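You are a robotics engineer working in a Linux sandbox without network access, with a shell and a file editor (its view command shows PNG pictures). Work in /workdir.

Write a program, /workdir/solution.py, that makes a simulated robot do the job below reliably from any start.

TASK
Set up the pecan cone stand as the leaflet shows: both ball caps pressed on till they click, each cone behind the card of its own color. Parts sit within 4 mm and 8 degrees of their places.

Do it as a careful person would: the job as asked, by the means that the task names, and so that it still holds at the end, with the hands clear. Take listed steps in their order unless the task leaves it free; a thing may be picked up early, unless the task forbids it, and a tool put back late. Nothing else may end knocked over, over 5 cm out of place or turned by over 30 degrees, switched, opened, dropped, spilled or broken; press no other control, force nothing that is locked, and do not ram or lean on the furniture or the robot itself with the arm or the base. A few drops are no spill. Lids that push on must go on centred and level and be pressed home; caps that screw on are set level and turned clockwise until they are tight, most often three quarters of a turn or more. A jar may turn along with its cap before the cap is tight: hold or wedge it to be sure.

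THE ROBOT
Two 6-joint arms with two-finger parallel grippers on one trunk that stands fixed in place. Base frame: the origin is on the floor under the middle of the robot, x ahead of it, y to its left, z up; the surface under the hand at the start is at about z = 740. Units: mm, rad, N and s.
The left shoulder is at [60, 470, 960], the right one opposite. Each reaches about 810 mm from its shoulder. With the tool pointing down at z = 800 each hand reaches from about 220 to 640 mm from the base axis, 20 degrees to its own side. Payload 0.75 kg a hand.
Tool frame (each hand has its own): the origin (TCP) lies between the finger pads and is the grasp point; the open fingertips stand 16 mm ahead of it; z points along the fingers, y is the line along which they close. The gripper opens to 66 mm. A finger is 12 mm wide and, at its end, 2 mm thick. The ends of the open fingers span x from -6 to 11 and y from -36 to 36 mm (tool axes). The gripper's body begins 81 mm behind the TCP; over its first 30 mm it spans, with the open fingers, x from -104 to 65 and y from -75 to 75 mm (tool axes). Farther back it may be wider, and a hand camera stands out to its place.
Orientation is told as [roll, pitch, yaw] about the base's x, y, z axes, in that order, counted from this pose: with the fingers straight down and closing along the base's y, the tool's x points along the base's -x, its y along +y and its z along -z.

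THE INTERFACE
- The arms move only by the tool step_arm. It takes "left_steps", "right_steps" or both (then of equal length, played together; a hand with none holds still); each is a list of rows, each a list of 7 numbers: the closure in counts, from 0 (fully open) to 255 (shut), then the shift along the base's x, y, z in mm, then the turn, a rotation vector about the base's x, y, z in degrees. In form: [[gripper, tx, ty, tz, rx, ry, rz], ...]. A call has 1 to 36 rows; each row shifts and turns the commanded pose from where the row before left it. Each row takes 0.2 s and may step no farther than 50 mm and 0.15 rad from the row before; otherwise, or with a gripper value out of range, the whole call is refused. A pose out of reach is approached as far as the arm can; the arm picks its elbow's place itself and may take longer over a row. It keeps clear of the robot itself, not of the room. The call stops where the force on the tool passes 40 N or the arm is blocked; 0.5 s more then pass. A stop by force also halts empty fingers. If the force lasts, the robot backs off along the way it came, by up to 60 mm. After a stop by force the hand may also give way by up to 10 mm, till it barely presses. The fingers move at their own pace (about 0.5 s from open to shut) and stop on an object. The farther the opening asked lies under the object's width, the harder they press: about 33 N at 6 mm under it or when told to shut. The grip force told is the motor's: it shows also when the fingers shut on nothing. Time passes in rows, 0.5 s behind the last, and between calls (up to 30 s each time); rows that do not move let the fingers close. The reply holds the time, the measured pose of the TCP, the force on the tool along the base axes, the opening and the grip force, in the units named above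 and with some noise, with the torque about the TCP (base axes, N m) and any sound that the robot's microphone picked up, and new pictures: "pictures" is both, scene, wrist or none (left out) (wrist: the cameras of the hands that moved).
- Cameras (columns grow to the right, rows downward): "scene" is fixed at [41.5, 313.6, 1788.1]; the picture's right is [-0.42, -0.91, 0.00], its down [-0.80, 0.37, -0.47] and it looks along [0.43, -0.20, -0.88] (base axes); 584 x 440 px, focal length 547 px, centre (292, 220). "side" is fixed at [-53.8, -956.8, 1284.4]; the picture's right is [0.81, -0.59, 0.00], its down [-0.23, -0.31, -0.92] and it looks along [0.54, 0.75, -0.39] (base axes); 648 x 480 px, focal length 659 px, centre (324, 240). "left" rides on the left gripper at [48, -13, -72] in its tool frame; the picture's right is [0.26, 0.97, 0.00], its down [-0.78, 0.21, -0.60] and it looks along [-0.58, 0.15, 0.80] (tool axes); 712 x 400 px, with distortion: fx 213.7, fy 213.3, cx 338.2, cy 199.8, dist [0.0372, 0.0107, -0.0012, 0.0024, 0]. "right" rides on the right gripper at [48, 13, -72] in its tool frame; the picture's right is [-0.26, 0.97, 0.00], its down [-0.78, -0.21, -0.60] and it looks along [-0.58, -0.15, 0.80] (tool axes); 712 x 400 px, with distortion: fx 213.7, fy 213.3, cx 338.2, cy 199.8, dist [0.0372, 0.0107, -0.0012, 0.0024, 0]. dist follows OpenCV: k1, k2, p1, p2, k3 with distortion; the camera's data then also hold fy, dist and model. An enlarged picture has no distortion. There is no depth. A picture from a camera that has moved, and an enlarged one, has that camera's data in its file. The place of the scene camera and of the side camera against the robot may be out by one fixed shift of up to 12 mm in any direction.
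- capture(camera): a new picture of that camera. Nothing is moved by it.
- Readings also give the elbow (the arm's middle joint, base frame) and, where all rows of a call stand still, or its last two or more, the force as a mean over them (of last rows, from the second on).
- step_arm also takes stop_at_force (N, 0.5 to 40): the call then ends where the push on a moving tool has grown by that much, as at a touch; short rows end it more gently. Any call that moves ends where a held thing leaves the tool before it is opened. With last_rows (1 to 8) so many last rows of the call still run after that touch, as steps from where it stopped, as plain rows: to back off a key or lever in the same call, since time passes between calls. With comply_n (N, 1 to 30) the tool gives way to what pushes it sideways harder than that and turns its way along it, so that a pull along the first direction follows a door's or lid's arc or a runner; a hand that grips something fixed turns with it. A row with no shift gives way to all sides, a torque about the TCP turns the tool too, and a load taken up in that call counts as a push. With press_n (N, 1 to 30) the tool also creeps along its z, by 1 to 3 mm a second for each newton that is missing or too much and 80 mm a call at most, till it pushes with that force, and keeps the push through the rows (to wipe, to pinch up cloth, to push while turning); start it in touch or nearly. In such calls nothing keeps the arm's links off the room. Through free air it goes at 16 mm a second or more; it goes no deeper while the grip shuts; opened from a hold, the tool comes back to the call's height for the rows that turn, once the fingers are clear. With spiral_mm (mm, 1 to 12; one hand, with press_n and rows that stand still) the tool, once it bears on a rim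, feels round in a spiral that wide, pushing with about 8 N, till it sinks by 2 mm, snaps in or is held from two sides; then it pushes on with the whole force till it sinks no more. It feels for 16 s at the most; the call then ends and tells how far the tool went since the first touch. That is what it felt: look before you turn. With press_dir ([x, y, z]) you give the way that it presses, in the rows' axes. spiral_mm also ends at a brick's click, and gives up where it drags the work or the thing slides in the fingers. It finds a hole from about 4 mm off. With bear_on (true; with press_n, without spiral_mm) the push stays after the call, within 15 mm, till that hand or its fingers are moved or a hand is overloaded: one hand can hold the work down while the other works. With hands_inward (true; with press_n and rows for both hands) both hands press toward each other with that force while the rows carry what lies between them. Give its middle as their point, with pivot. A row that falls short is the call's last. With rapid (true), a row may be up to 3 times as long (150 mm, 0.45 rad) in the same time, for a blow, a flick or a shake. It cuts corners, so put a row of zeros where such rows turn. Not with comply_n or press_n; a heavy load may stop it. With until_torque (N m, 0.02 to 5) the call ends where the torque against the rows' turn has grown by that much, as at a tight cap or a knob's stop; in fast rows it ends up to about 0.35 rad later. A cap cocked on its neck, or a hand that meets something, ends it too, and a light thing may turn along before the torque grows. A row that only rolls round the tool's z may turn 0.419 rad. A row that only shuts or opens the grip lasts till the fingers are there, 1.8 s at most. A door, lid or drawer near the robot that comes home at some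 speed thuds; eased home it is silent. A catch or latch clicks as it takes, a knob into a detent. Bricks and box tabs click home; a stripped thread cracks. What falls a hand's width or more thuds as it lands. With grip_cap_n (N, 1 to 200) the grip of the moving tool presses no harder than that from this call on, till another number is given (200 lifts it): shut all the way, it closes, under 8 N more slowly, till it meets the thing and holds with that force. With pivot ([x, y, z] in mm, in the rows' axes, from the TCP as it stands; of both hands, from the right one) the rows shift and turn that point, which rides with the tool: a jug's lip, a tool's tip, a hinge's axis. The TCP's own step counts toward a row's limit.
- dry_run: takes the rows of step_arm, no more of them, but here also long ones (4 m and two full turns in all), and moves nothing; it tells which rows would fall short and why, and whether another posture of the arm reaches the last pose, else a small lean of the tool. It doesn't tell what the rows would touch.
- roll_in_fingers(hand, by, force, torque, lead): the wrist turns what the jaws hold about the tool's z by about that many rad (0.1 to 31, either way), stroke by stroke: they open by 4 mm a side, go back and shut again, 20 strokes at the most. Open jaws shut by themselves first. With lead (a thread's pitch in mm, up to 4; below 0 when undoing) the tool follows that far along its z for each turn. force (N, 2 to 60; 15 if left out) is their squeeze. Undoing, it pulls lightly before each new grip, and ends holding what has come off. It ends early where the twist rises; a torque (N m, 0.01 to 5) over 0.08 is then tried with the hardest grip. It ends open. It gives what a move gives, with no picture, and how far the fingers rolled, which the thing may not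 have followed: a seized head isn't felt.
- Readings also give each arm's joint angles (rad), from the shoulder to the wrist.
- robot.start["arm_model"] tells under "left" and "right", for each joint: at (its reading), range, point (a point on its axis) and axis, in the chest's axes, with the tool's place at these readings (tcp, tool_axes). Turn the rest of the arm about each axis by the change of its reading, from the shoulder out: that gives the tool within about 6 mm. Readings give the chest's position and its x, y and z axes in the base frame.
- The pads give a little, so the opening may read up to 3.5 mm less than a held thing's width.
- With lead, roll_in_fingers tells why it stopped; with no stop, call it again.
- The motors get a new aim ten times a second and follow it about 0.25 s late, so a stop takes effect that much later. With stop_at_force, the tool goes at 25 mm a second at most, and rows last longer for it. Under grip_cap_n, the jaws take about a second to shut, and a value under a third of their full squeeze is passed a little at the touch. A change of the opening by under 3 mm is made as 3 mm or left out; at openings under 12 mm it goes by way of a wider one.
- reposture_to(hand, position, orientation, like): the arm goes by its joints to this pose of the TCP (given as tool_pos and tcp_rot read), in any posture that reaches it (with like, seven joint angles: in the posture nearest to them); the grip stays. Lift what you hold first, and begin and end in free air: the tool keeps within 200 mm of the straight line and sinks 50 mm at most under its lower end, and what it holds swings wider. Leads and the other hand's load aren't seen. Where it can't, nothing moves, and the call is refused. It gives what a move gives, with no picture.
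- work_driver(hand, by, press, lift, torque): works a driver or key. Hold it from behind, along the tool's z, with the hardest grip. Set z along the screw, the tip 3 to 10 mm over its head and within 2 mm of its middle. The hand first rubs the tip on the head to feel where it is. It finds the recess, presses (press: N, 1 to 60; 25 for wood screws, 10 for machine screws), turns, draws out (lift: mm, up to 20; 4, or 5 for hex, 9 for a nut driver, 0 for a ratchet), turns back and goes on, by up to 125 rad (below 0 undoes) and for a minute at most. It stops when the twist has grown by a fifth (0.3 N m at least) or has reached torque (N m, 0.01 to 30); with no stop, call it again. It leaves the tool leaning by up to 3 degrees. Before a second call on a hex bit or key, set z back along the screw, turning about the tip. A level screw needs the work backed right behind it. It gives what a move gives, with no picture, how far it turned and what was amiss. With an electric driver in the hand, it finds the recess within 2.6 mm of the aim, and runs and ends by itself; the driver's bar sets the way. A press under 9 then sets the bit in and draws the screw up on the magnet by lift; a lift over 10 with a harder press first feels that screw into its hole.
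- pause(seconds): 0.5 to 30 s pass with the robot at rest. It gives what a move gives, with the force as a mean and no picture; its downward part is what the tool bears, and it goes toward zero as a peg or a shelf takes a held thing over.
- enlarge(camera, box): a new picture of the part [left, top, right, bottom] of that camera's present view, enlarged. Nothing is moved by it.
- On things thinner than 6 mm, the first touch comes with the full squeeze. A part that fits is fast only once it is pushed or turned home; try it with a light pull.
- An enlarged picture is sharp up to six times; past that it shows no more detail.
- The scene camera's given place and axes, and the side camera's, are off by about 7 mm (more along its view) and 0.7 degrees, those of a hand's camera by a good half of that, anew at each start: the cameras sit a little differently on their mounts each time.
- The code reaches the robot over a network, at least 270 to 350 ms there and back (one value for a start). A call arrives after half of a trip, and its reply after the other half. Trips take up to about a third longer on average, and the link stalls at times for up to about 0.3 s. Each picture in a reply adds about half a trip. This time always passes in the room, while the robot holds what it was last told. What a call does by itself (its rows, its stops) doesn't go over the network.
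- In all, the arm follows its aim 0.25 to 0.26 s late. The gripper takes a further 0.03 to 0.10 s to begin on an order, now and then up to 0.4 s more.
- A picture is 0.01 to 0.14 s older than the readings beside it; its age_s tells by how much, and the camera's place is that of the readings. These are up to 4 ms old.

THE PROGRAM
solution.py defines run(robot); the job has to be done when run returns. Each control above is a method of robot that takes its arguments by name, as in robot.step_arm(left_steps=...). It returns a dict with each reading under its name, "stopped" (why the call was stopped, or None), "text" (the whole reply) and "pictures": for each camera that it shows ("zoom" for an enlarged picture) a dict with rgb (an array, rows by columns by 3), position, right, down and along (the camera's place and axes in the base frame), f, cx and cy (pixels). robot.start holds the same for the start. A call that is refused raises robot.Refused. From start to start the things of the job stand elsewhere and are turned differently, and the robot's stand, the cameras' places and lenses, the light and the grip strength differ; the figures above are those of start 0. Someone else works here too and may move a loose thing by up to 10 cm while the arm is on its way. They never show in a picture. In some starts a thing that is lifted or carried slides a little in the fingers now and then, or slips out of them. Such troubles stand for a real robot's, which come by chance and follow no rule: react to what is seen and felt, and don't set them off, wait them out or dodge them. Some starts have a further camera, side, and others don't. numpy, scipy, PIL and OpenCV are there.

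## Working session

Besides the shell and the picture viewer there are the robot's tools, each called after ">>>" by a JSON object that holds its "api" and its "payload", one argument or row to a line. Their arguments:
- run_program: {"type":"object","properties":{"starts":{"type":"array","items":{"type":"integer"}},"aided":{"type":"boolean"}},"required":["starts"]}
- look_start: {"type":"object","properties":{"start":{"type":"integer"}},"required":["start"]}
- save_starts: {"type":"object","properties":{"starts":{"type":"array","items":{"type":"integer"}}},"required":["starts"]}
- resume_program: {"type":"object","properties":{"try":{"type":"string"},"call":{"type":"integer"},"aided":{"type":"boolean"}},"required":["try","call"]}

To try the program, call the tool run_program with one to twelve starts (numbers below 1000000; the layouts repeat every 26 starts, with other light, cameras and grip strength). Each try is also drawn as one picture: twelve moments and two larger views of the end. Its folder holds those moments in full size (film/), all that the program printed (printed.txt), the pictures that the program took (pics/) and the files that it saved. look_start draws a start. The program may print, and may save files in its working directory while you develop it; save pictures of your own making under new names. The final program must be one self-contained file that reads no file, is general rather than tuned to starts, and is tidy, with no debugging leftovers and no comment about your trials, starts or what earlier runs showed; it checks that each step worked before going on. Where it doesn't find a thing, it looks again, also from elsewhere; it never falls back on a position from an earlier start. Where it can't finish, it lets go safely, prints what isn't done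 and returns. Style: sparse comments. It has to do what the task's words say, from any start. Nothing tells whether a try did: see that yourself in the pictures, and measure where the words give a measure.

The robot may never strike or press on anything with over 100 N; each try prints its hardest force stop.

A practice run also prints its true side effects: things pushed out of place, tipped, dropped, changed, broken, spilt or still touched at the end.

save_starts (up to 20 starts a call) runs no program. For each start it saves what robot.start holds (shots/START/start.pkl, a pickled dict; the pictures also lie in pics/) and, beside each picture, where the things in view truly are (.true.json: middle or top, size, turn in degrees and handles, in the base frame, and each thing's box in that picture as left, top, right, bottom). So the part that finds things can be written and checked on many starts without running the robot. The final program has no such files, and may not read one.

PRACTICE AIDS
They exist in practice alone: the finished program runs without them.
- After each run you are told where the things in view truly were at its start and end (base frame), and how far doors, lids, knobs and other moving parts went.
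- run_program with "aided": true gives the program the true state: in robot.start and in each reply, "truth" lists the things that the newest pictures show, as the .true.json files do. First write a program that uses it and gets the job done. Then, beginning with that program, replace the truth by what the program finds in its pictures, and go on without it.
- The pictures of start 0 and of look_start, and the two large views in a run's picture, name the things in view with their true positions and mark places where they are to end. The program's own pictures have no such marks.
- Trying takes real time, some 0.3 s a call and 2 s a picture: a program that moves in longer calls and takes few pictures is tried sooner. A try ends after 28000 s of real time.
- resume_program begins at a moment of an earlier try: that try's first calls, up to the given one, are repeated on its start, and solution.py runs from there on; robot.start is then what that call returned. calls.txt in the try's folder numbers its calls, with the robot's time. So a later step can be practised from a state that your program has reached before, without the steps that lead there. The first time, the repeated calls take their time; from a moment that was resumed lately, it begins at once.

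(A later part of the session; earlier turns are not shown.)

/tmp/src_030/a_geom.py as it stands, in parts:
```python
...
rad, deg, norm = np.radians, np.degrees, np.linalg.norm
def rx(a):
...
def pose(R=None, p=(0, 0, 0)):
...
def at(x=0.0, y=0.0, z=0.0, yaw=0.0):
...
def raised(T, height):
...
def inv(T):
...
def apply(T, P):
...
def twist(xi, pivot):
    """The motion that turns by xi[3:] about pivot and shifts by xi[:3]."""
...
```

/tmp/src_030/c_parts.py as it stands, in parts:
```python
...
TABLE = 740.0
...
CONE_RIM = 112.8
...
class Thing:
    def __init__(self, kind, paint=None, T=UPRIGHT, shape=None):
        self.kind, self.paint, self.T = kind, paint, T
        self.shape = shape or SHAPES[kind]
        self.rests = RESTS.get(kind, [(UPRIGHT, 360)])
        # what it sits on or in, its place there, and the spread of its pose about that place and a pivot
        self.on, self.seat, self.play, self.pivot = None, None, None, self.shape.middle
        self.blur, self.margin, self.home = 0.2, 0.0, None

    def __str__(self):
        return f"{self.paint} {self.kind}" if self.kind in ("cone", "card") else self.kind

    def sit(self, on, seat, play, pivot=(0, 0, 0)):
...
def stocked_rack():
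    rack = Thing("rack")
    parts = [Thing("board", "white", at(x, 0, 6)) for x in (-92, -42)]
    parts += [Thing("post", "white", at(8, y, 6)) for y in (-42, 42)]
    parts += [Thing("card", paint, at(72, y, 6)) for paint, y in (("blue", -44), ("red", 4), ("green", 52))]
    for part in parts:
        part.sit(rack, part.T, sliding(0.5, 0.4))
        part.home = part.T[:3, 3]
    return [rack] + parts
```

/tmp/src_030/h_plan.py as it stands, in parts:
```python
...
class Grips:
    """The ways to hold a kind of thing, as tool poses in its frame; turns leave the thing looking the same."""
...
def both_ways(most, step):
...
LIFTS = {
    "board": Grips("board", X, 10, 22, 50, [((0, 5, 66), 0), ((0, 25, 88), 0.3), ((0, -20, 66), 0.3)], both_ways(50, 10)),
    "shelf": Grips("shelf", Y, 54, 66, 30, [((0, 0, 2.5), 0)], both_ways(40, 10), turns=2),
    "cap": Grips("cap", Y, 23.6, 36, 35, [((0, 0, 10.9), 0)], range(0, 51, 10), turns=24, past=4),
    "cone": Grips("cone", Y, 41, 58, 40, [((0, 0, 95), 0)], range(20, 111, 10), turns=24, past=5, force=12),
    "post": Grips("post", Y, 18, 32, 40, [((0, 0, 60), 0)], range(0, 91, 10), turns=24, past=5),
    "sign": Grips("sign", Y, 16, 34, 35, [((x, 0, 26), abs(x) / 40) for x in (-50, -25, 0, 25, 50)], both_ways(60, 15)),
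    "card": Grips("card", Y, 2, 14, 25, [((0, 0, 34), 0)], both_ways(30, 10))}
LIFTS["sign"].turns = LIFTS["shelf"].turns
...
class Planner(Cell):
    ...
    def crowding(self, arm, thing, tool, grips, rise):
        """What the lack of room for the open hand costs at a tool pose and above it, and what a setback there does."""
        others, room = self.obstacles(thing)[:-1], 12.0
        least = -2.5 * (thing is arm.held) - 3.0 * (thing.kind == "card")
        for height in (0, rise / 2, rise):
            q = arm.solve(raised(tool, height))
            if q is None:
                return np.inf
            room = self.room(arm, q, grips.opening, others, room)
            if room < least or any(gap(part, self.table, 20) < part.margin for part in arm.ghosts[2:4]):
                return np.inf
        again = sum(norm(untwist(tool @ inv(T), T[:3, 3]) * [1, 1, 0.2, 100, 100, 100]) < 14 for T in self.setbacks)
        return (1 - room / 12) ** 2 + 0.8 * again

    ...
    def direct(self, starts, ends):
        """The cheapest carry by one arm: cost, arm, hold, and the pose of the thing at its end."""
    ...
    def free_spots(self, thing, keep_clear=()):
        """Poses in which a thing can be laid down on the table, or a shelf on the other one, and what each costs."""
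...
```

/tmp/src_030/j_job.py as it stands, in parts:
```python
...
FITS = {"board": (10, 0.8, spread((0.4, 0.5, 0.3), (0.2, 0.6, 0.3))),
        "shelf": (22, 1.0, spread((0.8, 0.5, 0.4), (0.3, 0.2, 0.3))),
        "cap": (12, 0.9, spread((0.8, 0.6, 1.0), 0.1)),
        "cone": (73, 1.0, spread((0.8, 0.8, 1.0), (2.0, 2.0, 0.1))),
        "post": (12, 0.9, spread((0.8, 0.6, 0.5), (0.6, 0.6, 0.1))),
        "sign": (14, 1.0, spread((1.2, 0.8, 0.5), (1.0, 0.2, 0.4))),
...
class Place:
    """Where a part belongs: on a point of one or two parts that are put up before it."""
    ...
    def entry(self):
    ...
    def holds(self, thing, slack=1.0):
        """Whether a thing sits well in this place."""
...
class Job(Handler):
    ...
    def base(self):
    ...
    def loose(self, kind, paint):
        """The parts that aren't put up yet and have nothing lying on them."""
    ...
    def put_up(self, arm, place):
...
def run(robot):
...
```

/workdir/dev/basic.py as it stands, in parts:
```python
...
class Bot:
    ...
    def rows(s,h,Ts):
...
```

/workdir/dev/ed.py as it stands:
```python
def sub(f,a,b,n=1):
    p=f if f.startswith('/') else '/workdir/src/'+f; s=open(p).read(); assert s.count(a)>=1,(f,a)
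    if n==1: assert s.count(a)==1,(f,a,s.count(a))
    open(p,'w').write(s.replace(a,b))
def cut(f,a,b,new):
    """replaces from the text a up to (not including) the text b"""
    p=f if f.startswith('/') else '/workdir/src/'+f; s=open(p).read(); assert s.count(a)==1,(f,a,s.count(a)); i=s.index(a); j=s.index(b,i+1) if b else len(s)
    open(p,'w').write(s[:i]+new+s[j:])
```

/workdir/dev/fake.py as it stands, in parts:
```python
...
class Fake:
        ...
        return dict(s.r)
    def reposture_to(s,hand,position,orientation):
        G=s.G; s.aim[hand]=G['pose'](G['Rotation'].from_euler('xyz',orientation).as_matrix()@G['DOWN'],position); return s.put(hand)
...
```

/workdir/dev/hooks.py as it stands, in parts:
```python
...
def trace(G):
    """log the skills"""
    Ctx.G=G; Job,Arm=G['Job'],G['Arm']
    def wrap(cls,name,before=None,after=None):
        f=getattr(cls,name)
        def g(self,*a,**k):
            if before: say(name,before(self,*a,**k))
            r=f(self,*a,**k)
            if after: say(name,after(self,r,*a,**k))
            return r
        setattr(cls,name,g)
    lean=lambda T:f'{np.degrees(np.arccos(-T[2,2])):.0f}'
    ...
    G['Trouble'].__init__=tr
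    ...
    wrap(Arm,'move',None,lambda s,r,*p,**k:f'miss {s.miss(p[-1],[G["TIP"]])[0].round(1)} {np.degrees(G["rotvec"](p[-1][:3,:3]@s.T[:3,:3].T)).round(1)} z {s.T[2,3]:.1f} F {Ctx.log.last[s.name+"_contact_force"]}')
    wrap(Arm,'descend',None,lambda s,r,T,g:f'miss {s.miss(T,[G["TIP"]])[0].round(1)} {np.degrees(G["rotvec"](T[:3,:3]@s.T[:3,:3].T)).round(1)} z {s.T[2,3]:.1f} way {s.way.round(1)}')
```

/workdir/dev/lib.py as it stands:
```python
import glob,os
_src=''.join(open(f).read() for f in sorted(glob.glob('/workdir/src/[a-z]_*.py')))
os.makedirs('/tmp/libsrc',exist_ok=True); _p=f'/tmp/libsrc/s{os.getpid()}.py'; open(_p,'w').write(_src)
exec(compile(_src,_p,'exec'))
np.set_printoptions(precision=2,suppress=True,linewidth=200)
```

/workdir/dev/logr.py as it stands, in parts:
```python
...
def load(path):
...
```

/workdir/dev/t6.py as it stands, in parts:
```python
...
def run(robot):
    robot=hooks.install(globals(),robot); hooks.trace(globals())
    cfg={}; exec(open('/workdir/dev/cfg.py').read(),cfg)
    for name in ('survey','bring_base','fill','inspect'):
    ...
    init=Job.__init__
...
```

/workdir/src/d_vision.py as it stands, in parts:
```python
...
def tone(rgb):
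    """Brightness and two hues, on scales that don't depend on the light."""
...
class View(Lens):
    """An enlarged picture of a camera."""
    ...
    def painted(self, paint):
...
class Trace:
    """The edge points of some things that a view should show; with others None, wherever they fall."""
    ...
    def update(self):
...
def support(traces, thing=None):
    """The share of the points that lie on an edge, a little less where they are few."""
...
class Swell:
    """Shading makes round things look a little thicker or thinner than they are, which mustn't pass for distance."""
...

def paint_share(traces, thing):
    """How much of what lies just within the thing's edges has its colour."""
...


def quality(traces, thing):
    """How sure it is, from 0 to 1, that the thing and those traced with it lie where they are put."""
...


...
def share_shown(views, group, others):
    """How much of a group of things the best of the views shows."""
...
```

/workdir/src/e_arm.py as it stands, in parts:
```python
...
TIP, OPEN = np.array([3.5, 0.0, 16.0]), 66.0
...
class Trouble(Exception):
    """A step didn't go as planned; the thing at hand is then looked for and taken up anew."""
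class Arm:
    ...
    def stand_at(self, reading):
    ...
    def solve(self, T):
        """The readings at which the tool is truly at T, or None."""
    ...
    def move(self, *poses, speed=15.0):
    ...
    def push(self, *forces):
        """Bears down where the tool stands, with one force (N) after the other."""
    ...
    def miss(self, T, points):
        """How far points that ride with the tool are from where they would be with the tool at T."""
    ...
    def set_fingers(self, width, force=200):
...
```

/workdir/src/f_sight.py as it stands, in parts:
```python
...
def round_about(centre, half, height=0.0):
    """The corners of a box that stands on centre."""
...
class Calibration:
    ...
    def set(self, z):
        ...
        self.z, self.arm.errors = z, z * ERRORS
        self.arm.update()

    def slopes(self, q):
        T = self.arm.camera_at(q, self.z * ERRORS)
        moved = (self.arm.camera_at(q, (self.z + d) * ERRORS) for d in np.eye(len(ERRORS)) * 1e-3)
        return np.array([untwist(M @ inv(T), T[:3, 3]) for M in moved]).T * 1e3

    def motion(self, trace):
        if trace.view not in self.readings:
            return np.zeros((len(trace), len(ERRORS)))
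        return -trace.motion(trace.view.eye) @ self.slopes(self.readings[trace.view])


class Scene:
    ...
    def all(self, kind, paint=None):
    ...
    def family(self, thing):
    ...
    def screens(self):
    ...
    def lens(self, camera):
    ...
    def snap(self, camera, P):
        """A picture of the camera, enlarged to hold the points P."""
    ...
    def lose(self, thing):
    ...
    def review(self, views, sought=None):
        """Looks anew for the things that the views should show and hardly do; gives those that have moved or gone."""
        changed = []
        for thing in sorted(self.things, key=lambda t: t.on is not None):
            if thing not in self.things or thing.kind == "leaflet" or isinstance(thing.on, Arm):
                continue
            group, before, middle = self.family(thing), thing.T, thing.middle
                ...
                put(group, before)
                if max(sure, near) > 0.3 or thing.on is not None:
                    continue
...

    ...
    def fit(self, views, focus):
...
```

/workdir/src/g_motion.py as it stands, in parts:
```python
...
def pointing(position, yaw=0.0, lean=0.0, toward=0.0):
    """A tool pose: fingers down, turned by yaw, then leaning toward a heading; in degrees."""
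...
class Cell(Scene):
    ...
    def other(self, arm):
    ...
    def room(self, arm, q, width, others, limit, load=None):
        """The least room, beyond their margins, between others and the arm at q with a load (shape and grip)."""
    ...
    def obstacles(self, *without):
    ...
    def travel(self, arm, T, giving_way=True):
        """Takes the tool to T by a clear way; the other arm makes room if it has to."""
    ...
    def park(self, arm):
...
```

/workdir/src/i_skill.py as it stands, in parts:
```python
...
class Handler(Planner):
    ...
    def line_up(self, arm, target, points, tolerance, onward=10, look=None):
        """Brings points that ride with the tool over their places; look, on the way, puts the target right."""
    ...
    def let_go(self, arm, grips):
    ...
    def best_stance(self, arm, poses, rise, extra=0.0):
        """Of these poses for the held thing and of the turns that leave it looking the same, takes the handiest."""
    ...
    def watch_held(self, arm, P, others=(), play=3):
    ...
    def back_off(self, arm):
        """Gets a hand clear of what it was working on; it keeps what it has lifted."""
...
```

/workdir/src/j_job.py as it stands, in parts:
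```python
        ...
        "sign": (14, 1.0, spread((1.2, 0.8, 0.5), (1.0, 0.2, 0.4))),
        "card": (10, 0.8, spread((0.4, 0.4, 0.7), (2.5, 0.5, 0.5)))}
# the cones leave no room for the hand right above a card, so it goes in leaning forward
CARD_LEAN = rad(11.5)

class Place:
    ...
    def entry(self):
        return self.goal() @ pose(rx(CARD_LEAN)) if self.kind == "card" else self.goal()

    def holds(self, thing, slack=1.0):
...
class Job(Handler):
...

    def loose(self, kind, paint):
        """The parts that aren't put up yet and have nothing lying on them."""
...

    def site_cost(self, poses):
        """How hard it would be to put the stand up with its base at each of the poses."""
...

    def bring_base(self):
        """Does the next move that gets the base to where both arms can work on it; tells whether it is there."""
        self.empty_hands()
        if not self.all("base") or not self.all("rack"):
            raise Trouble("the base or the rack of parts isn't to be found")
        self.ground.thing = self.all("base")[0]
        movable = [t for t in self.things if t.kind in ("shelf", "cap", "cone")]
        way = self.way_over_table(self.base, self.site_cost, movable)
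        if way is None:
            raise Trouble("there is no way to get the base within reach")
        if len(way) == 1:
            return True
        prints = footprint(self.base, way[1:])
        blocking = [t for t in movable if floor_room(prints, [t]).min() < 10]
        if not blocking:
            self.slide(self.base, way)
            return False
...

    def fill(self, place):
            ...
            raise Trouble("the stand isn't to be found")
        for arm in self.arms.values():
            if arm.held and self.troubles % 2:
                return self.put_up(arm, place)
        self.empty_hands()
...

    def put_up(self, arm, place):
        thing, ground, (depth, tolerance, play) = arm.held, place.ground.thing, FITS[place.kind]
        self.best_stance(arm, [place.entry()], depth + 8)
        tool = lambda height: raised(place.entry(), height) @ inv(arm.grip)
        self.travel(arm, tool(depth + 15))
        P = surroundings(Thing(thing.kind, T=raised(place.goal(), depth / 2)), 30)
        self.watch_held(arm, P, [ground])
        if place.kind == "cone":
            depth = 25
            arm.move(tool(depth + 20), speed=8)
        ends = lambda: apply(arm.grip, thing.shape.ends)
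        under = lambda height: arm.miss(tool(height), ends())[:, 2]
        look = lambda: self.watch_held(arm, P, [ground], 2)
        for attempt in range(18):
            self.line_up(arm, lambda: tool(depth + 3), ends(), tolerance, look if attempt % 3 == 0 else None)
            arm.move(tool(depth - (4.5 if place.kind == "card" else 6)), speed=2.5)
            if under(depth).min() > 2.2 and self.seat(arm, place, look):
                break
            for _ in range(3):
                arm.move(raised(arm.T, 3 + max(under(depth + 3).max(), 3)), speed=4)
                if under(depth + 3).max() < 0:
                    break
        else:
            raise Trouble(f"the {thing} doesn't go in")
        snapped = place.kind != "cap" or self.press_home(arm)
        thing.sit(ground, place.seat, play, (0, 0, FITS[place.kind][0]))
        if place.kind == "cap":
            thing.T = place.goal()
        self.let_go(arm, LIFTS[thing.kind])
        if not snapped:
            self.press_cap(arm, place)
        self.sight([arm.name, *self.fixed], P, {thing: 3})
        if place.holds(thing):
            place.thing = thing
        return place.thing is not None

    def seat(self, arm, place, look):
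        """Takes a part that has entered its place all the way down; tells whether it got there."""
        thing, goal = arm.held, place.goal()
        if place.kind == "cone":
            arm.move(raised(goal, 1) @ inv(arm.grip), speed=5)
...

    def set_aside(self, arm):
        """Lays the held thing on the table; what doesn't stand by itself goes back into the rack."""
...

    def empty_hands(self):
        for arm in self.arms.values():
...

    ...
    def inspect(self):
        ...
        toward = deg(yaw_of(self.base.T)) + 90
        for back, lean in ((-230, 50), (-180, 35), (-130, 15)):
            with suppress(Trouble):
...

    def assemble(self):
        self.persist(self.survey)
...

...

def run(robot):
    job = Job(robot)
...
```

```bash
cd /workdir; cat > /tmp/fix2.py <<'EOF'
import sys; sys.path.insert(0,'/workdir/dev')
from ed import *
sub('c_parts.py','''        self.blur, self.margin, self.home = 0.2, 0.0, None
''','''        self.blur, self.margin = 0.2, 0.0
        # its place in the rack, whether it has clicked onto a peg, and the tones in which it has shown
        self.home, self.fast, self.tones = None, False, []
''')
sub('c_parts.py','''if self.kind in ("cone", "card") else''','''if self.paint and self.kind in ("cone", "card") else''')
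sub('c_parts.py','''[Thing("card", paint, at(72, y, 6)) for paint, y in (("blue", -44), ("red", 4), ("green", 52))]''','''[Thing("card", None, at(72, y, 6)) for y in (-44, 4, 52)]''')
cut('d_vision.py','def paint_share(','def quality(','''def within(trace, thing):
    """Rows and columns of the pixels just within the traced edges of a thing."""
    inset = np.maximum(0.2 * thing.shape.box_half.min() * trace.view.f / trace.depth, 2.5)[:, None]
    own = (trace.owner == trace.things.index(thing)) & ((trace.rows[:, 2] < CONE_RIM - 0.1) | (thing.kind != "cone"))
    u, v = (trace.uv + inset * trace.across + 0.5)[own].astype(int).T
    return np.clip(v, 0, trace.view.h - 1), np.clip(u, 0, trace.view.w - 1)


def paint_share(traces, thing):
    """How much of what lies just within the thing's edges has its colour."""
    shares = [t.view.painted(thing.paint)[within(t, thing)] for t in traces if len(t) and thing in t.things]
    shares = np.concatenate(shares + [np.zeros(0)])
    return float((shares.sum() + 1) / (len(shares) + 2))


''')
sub('f_sight.py','''            arm.update()
        return sure''','''            arm.update()
        for card in self.all("card") * bool(min(sure) > 0.6):
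            for view in views * (card.paint is None):
                card.tones.append(tone(view.smooth[within(Trace(view, [card], self.things), card)]))
        return sure

    def name_cards(self):
        """Tells the cards apart by the hues in which they have shown."""
        hues = {card: np.median(np.vstack([np.zeros(3), *card.tones]), 0) for card in self.all("card") if not card.paint}
        for paint, tint in (("red", Y), ("blue", Z), ("green", -Y - Z)) if hues else ():
            card = max(hues, key=lambda card: hues[card] @ tint)
            card.paint = paint
            del hues[card]''')
sub('f_sight.py','''        """Looks anew for the things that the views should show and hardly do; gives those that have moved or gone."""
        changed = []
        for thing in sorted(self.things, key=lambda t: t.on is not None):
''','''        """Looks anew for the things that the views should show and hardly do; gives those that have moved or gone."""
        changed = []
        near_by = [t for t in self.things if not sought or norm(t.middle - sought.middle) < 120 + t.shape.radius]
        for thing in sorted(near_by, key=lambda t: t.on is not None):
''')
sub('f_sight.py','if max(sure, near) > 0.3 or thing.on is not None:','if max(sure, near) > 0.3 or thing.on is not None and thing is not sought:')
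sub('h_plan.py','[((0, 0, 34), 0)]','[((0, 0, 35), 0)]')
sub('h_plan.py','''        least = -2.5 * (thing is arm.held) - 3.0 * (thing.kind == "card")
''','''        least = -2.5 * (thing is arm.held)
''')
sub('j_job.py','"card": (10, 0.8,','"card": (7, 0.8,')
sub('j_job.py','''so it goes in leaning forward
CARD_LEAN = rad(11.5)''','''so it goes in leaning forward, till the slot has pried it
# somewhat upright in the fingers, and drops the last bit
CARD_LEAN, CARD_PRY, CARD_DROP = rad(13), rad(4.5), 3.0''')
sub('j_job.py','''        return self.goal() @ pose(rx(CARD_LEAN)) if self.kind == "card" else self.goal()
''','''        return self.goal() @ pose(rx(CARD_LEAN), CARD_DROP * Z) if self.kind == "card" else self.goal()

    def surroundings(self):
        return surroundings(Thing(self.kind, T=raised(self.goal(), FITS[self.kind][0] / 2)), 30)
''')
cut('j_job.py','    def loose(','    def site_cost','''    def left_at(self, place):
        return [t for t in self.things if t.on is self.base and t.seat is place.seat]

    def parts_for(self, place):
        """The parts that may be taken up for a place: the one that sits badly there, or else the loose ones."""
        if any(other.thing for other in self.places for bearer, _ in other.bearers if bearer is place):
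            return []
        return self.left_at(place) or [t for t in self.all(place.kind, place.paint)
                                       if t.on is not self.base and self.family(t) == [t]]

''')
sub('j_job.py','''        self.empty_hands()
        rise = FITS[place.kind][0] + 8
        options = [(t, self.stances(t, [t.T]), self.stances(t, [place.entry()], rise))
                   for t in self.loose(place.kind, place.paint)]
''','''        self.empty_hands()
        if place.kind == "card":
            self.name_cards()
        for thing in self.left_at(place):
            stances = self.stances(thing, [place.entry()])
            cost, arm, hold, _ = self.direct(stances, stances)
            if cost < np.inf:
                arm.set_fingers(LIFTS[thing.kind].opening)
                self.travel(arm, raised(place.entry() @ hold, LIFTS[thing.kind].rise))
                if self.settle(arm, place, thing):
                    return True
        rise = FITS[place.kind][0] + 8
        options = [(t, self.stances(t, [t.T]), self.stances(t, [place.entry()], rise)) for t in self.parts_for(place)]
''')
cut('j_job.py','    def put_up(','    def set_aside','''    def put_up(self, arm, place):
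        thing, ground, (depth, tolerance, play) = arm.held, place.ground.thing, FITS[place.kind]
        self.best_stance(arm, [place.entry()], depth + 8)
        tool = lambda height: raised(place.entry(), height) @ inv(arm.grip)
        self.travel(arm, tool(depth + 15))
        self.watch_held(arm, place.surroundings(), [ground])
        if self.crowding(arm, thing, tool(0), LIFTS[thing.kind], 0) == np.inf:
            raise Trouble(f"the {thing} sits awkwardly in the fingers")
        if place.kind == "cone":
            depth = 25
            arm.move(tool(depth + 20), speed=8)
        ends = lambda: apply(arm.grip, thing.shape.ends)
        under = lambda height: arm.miss(tool(height), ends())[:, 2]
        look = lambda: self.watch_held(arm, place.surroundings(), [ground], 2)
        arm.snapped = entered = False
        for attempt in range(18):
            self.line_up(arm, lambda: tool(depth + 3), ends(), tolerance, look=look if entered or attempt % 3 == 0 else None)
            arm.move(tool(depth - (4.5 if place.kind == "card" else 6)), speed=2.5)
            entered = under(depth).min() > 2.2
            if entered and self.seat(arm, place, look):
                break
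            for _ in range(3):
                arm.move(raised(arm.T, 3 + max(under(depth + 3).max(), 3)), speed=4)
                if under(depth + 3).max() < 0:
                    break
        else:
            raise Trouble(f"the {thing} doesn't go in")
        thing.sit(ground, place.seat, play, (0, 0, FITS[place.kind][0]))
        thing.T, thing.fast = place.goal(), place.kind == "cap" and arm.snapped
        self.let_go(arm, LIFTS[thing.kind])
        return self.settle(arm, place, thing)

    def seat(self, arm, place, look):
        """Takes a part that has entered its place on down; tells whether it may be let go."""
        thing, goal = arm.held, place.goal()
        if place.kind == "cone":
            arm.move(raised(goal, 1) @ inv(arm.grip), speed=5)
            return True
        if place.kind == "card":
            pried = arm.grip @ twist(np.r_[0, 0, 0, -CARD_PRY * X], thing.pivot)
            arm.move(raised(place.entry(), -1) @ pose(rx(-CARD_PRY)) @ inv(pried), speed=3)
            look()
            return place.holds(thing, 2.0)
        arm.move(raised(goal, -2) @ inv(arm.grip), speed=5)
        if place.kind == "cap":
            if arm.snapped or place.holds(thing, 1.15) and self.press_home(arm, (9, 13, 16, 19)):
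                return True
        else:
            for force in (4, 7, 11):
                arm.push(force, force, force, 0, 0)
                if thing.T[2, 3] < goal[2, 3] + 1:
                    break
        look()
        return place.holds(thing, 1.3)

    def settle(self, arm, place, thing):
        """Looks at a part that was left at its place, and presses a cap that hasn't clicked; tells whether it sits well."""
        sure, = self.look([arm.name, *self.fixed], place.surroundings(), {thing: 3})
        if sure < 0.45 and not thing.fast:
            if sure < 0.3:
                self.lose(thing)
            raise Trouble(f"the {thing} isn't to be seen at its place")
        if place.kind == "cap" and not thing.fast:
            self.press_cap(arm, place, thing)
        if thing.fast or place.holds(thing):
            place.thing = thing
        return place.thing is not None

    def press_home(self, arm, forces):
        """Bears down harder and harder till a cap snaps on, or the fingers slide; tells whether it snapped."""
        lowest = arm.T[2, 3] - 4.5
        with suppress(Trouble):
            for force in forces:
                if arm.snapped or arm.T[2, 3] < lowest or arm.load > 26:
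                    break
                arm.push(force, force, force)
        arm.push(0, 0)
        return arm.snapped

    def press_cap(self, arm, place, cap):
        """Presses a cap that sits on its peg with the tips of the fingers."""
        arm.set_fingers(7)
        arm.snapped, R = False, arm.T[:3, :3]
        tool = lambda height: pose(R, apply(place.goal(), (0, 0, 23 + height)) - R @ TIP)
        self.line_up(arm, lambda: tool(7), [TIP], 1.0)
        arm.move(tool(-1), speed=2.5)
        cap.fast = self.press_home(arm, (9, 13, 16, 19, 22))
        arm.move(raised(arm.T, 25), speed=10)
        if not cap.fast:
            raise Trouble(f"the {place.name} doesn't click")

''')
sub('j_job.py','''    def empty_hands(self):''','''    def put_down(self, arm):
        """Lowers the held thing onto a free part of the table, however it sits in the fingers."""
        T = self.parks[arm.name]
        P = apply(T, np.vstack([apply(arm.grip, arm.held.shape.wires), TIP]))
        for spot in self.free_spots(arm.held)[0][::50]:
            with suppress(Trouble):
                self.travel(arm, at(*spot[:2, 3] - P[:, :2].mean(0), TABLE + 25 - P[:, 2].min()) @ T)
                arm.move(raised(arm.T, -23), speed=4)
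                return self.let_go(arm, LIFTS[arm.held.kind])

    def empty_hands(self):''')
cut('j_job.py','        for back, lean in ((-230','    def assemble','''        for back, height, lean in ((380, 250, 60), (330, 270, 55), (260, 250, 45), (160, 260, 20)):
            with suppress(Trouble):
                self.travel(arm, pointing(apply(self.base.T, (0, -back, height)), toward, lean, toward))
                break
        P = round_about(self.base.T[:3, 3], 130, 245)
        views = [self.snap(camera, P) for camera in (arm.name, *self.fixed)]
        self.park(arm)
        views += [self.snap(camera, P) for camera in self.fixed]
        self.fit(views, {self.base: 2})
        amiss = []
        for place in self.places:
            thing = place.thing
            others = [t for t in self.things if t is not thing]
            sure = support([Trace(view, [thing], others) for view in views])
            if not place.holds(thing, 1.2) if sure > 0.4 else share_shown(views, [thing], others) > 0.3:
                amiss.append(place)
        for place in amiss:
            print(f"the {place.name} seems out of place")
            place.thing = None
        return not amiss

''')
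cut('j_job.py','''        for arm in self.arms.values():
            with suppress(Trouble, self.robot.Refused):
                self.back_off(arm)''','''def run(''','''        for move in (self.back_off, self.set_aside, self.put_down, self.park):
            for arm in self.arms.values():
                if arm.held or move in (self.back_off, self.park):
                    with suppress(Trouble, self.robot.Refused):
                        move(arm)


''')
EOF
python3 /tmp/fix2.py; sed -i 's/def reposture_to(s,hand,position,orientation):/def reposture_to(s,hand,position,orientation,like=None):/' dev/fake.py; sed -i "s/wrap(Arm,'descend',None,lambda s,r,T,g:/wrap(Arm,'descend',None,lambda s,r,T,*g:/" dev/hooks.py; python3 dev/mk.py dev/t6.py; ls runs/030_start27/ck runs/030_start30/ck | tr '\n' ' '; grep -n "CHECKPOINT" runs/030_start27/dev.txt | tail -8
```

```text
2386 lines
runs/030_start27/ck: 112.npy 112.pkl 143.npy 143.pkl 175.npy 175.pkl 209.npy 209.pkl 240.npy 240.pkl 273.npy 273.pkl 303.npy 303.pkl 332.npy 332.pkl 361.npy 361.pkl 388.npy 388.pkl 420.npy 420.pkl 45.npy 45.pkl 489.npy 489.pkl 506.npy 506.pkl 599.npy 599.pkl 621.npy 621.pkl 65.npy 65.pkl 652.npy 652.pkl 681.npy 681.pkl 712.npy 712.pkl 755.npy 755.pkl 843.npy 843.pkl 86.npy 86.pkl 881.npy 881.pkl 890.npy 890.pkl  runs/030_start30/ck: 111.npy 111.pkl 127.npy 127.pkl 161.npy 161.pkl 233.npy 233.pkl 266.npy 266.pkl 300.npy 300.pkl 335.npy 335.pkl 368.npy 368.pkl 398.npy 398.pkl 425.npy 425.pkl 45.npy 45.pkl 452.npy 452.pkl 485.npy 485.pkl 517.npy 517.pkl 531.npy 531.pkl 561.npy 561.pkl 605.npy 605.pkl 626.npy 626.pkl 655.npy 655.pkl 66.npy 66.pkl 676.npy 676.pkl 705.npy 705.pkl 734.npy 734.pkl 765.npy 765.pkl 85.npy 85.pkl 466:[621] CHECKPOINT blue front cone wall 1613s
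489:[652] CHECKPOINT blue front cone wall 1720s
511:[681] CHECKPOINT green front cone wall 1801s
535:[712] CHECKPOINT red front cone wall 1888s
572:[755] CHECKPOINT blue card wall 1997s
647:[843] CHECKPOINT green card wall 2199s
679:[881] CHECKPOINT red card wall 2277s
696:[890] CHECKPOINT inspect wall 2293s
```

```bash
cd /workdir; export OMP_NUM_THREADS=1; cat > /tmp/fix3.py <<'EOF'
import sys; sys.path.insert(0,'/workdir/dev')
from ed import *
sub('j_job.py','''        thing.T, thing.fast = place.goal(), place.kind == "cap" and arm.snapped
''','''        if place.kind in ("cap", "card"):
            thing.T, thing.fast = place.goal(), place.kind == "cap" and arm.snapped
''')
sub('j_job.py','''        return self.left_at(place) or [t for t in self.all(place.kind, place.paint)
                                       if t.on is not self.base and self.family(t) == [t]]
''','''        used = self.family(self.base) + [other.thing for other in self.places]
        return self.left_at(place) or [t for t in self.all(place.kind, place.paint) if t not in used and self.family(t) == [t]]
''')
EOF
python3 /tmp/fix3.py
cat > /tmp/o1.py <<'EOF'
import sys; sys.path.insert(0,'/workdir/dev')
from lib import *; from ckload import ck; from logr import load,pic
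def fixup(j):
    for t in j.things: t.__dict__.setdefault('fast',False); t.__dict__.setdefault('tones',[])
    return j
def view(j,L,i):
    n,kw,r=L[i]; assert n=='enlarge'; cam=kw['camera']
    v=View(pic(r['pictures']['zoom']),cam)
    if cam in j.arms: j.arms[cam].stand_at(v.T@inv(j.arms[cam].mount))
    v.T,v.screens=j.lens(cam).T,[copy(p) for p in j.screens()]
    return v
if __name__=='__main__':
    run='030_start37'; L=load(f'runs/{run}/log.pkl')
    for sw in (0,1):
        j=fixup(ck(globals(),run,312)); a=j.arms['right']; a.bias[:]=0; a.width=36.3
        cap=[t for t in j.all('cap') if t.on is None][0]; cap.T=at(329,-365,740)
        if not sw: m=Swell.motion; Swell.motion=lambda s,t: 0*m(s,t)
        else: Swell.motion=m
        print(j.fit([view(j,L,346)],{cap:5}),cap.T[:3,3],a.bias[:3])
    # card clearance
    j=fixup(ck(globals(),'030_start27',712))
    for place in j.places[-3:]:
        card=j.all('card',place.paint)[0]
        place.entry=lambda p=place: Place.entry(p)
        g=Grips("card", Y, 2, 14, 25, [((0, 0, 35), 0)], both_ways(30, 10))
        c,arm,hold,_=j.direct(j.stances(card,[card.T]),j.stances(card,[place.entry()],15))
        others=j.obstacles(card)[:-1]
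        grip=inv(hold); pried=grip@twist(np.r_[0,0,0,-CARD_PRY*X],apply(hold,TIP))
        end=raised(place.entry(),-1)@pose(rx(-CARD_PRY))@inv(pried)
        print(place.name,round(c,2),arm.name,'lean',deg(np.arccos(-hold[2,2])).round(),[round(j.room(arm,arm.solve(T),14,others,20),1) for T in (place.entry()@hold,end,raised(end,10),raised(end,25))])
EOF
python3 /tmp/o1.py
```

```text
[0.8934412735680823] [ 328.   -365.56  740.  ] [-0.54  0.35  4.22]
[0.7858072384187715] [ 329.24 -365.26  740.  ] [0.83 0.17 1.12]
blue card 0.74 right lean 20.0 [np.float64(6.5), np.float64(4.2), np.float64(7.1), np.float64(9.6)]
green card 0.82 right lean 10.0 [np.float64(3.6), np.float64(2.5), np.float64(9.1), np.float64(9.2)]
red card 0.62 right lean 20.0 [np.float64(6.1), np.float64(4.3), np.float64(7.2), np.float64(9.7)]
```

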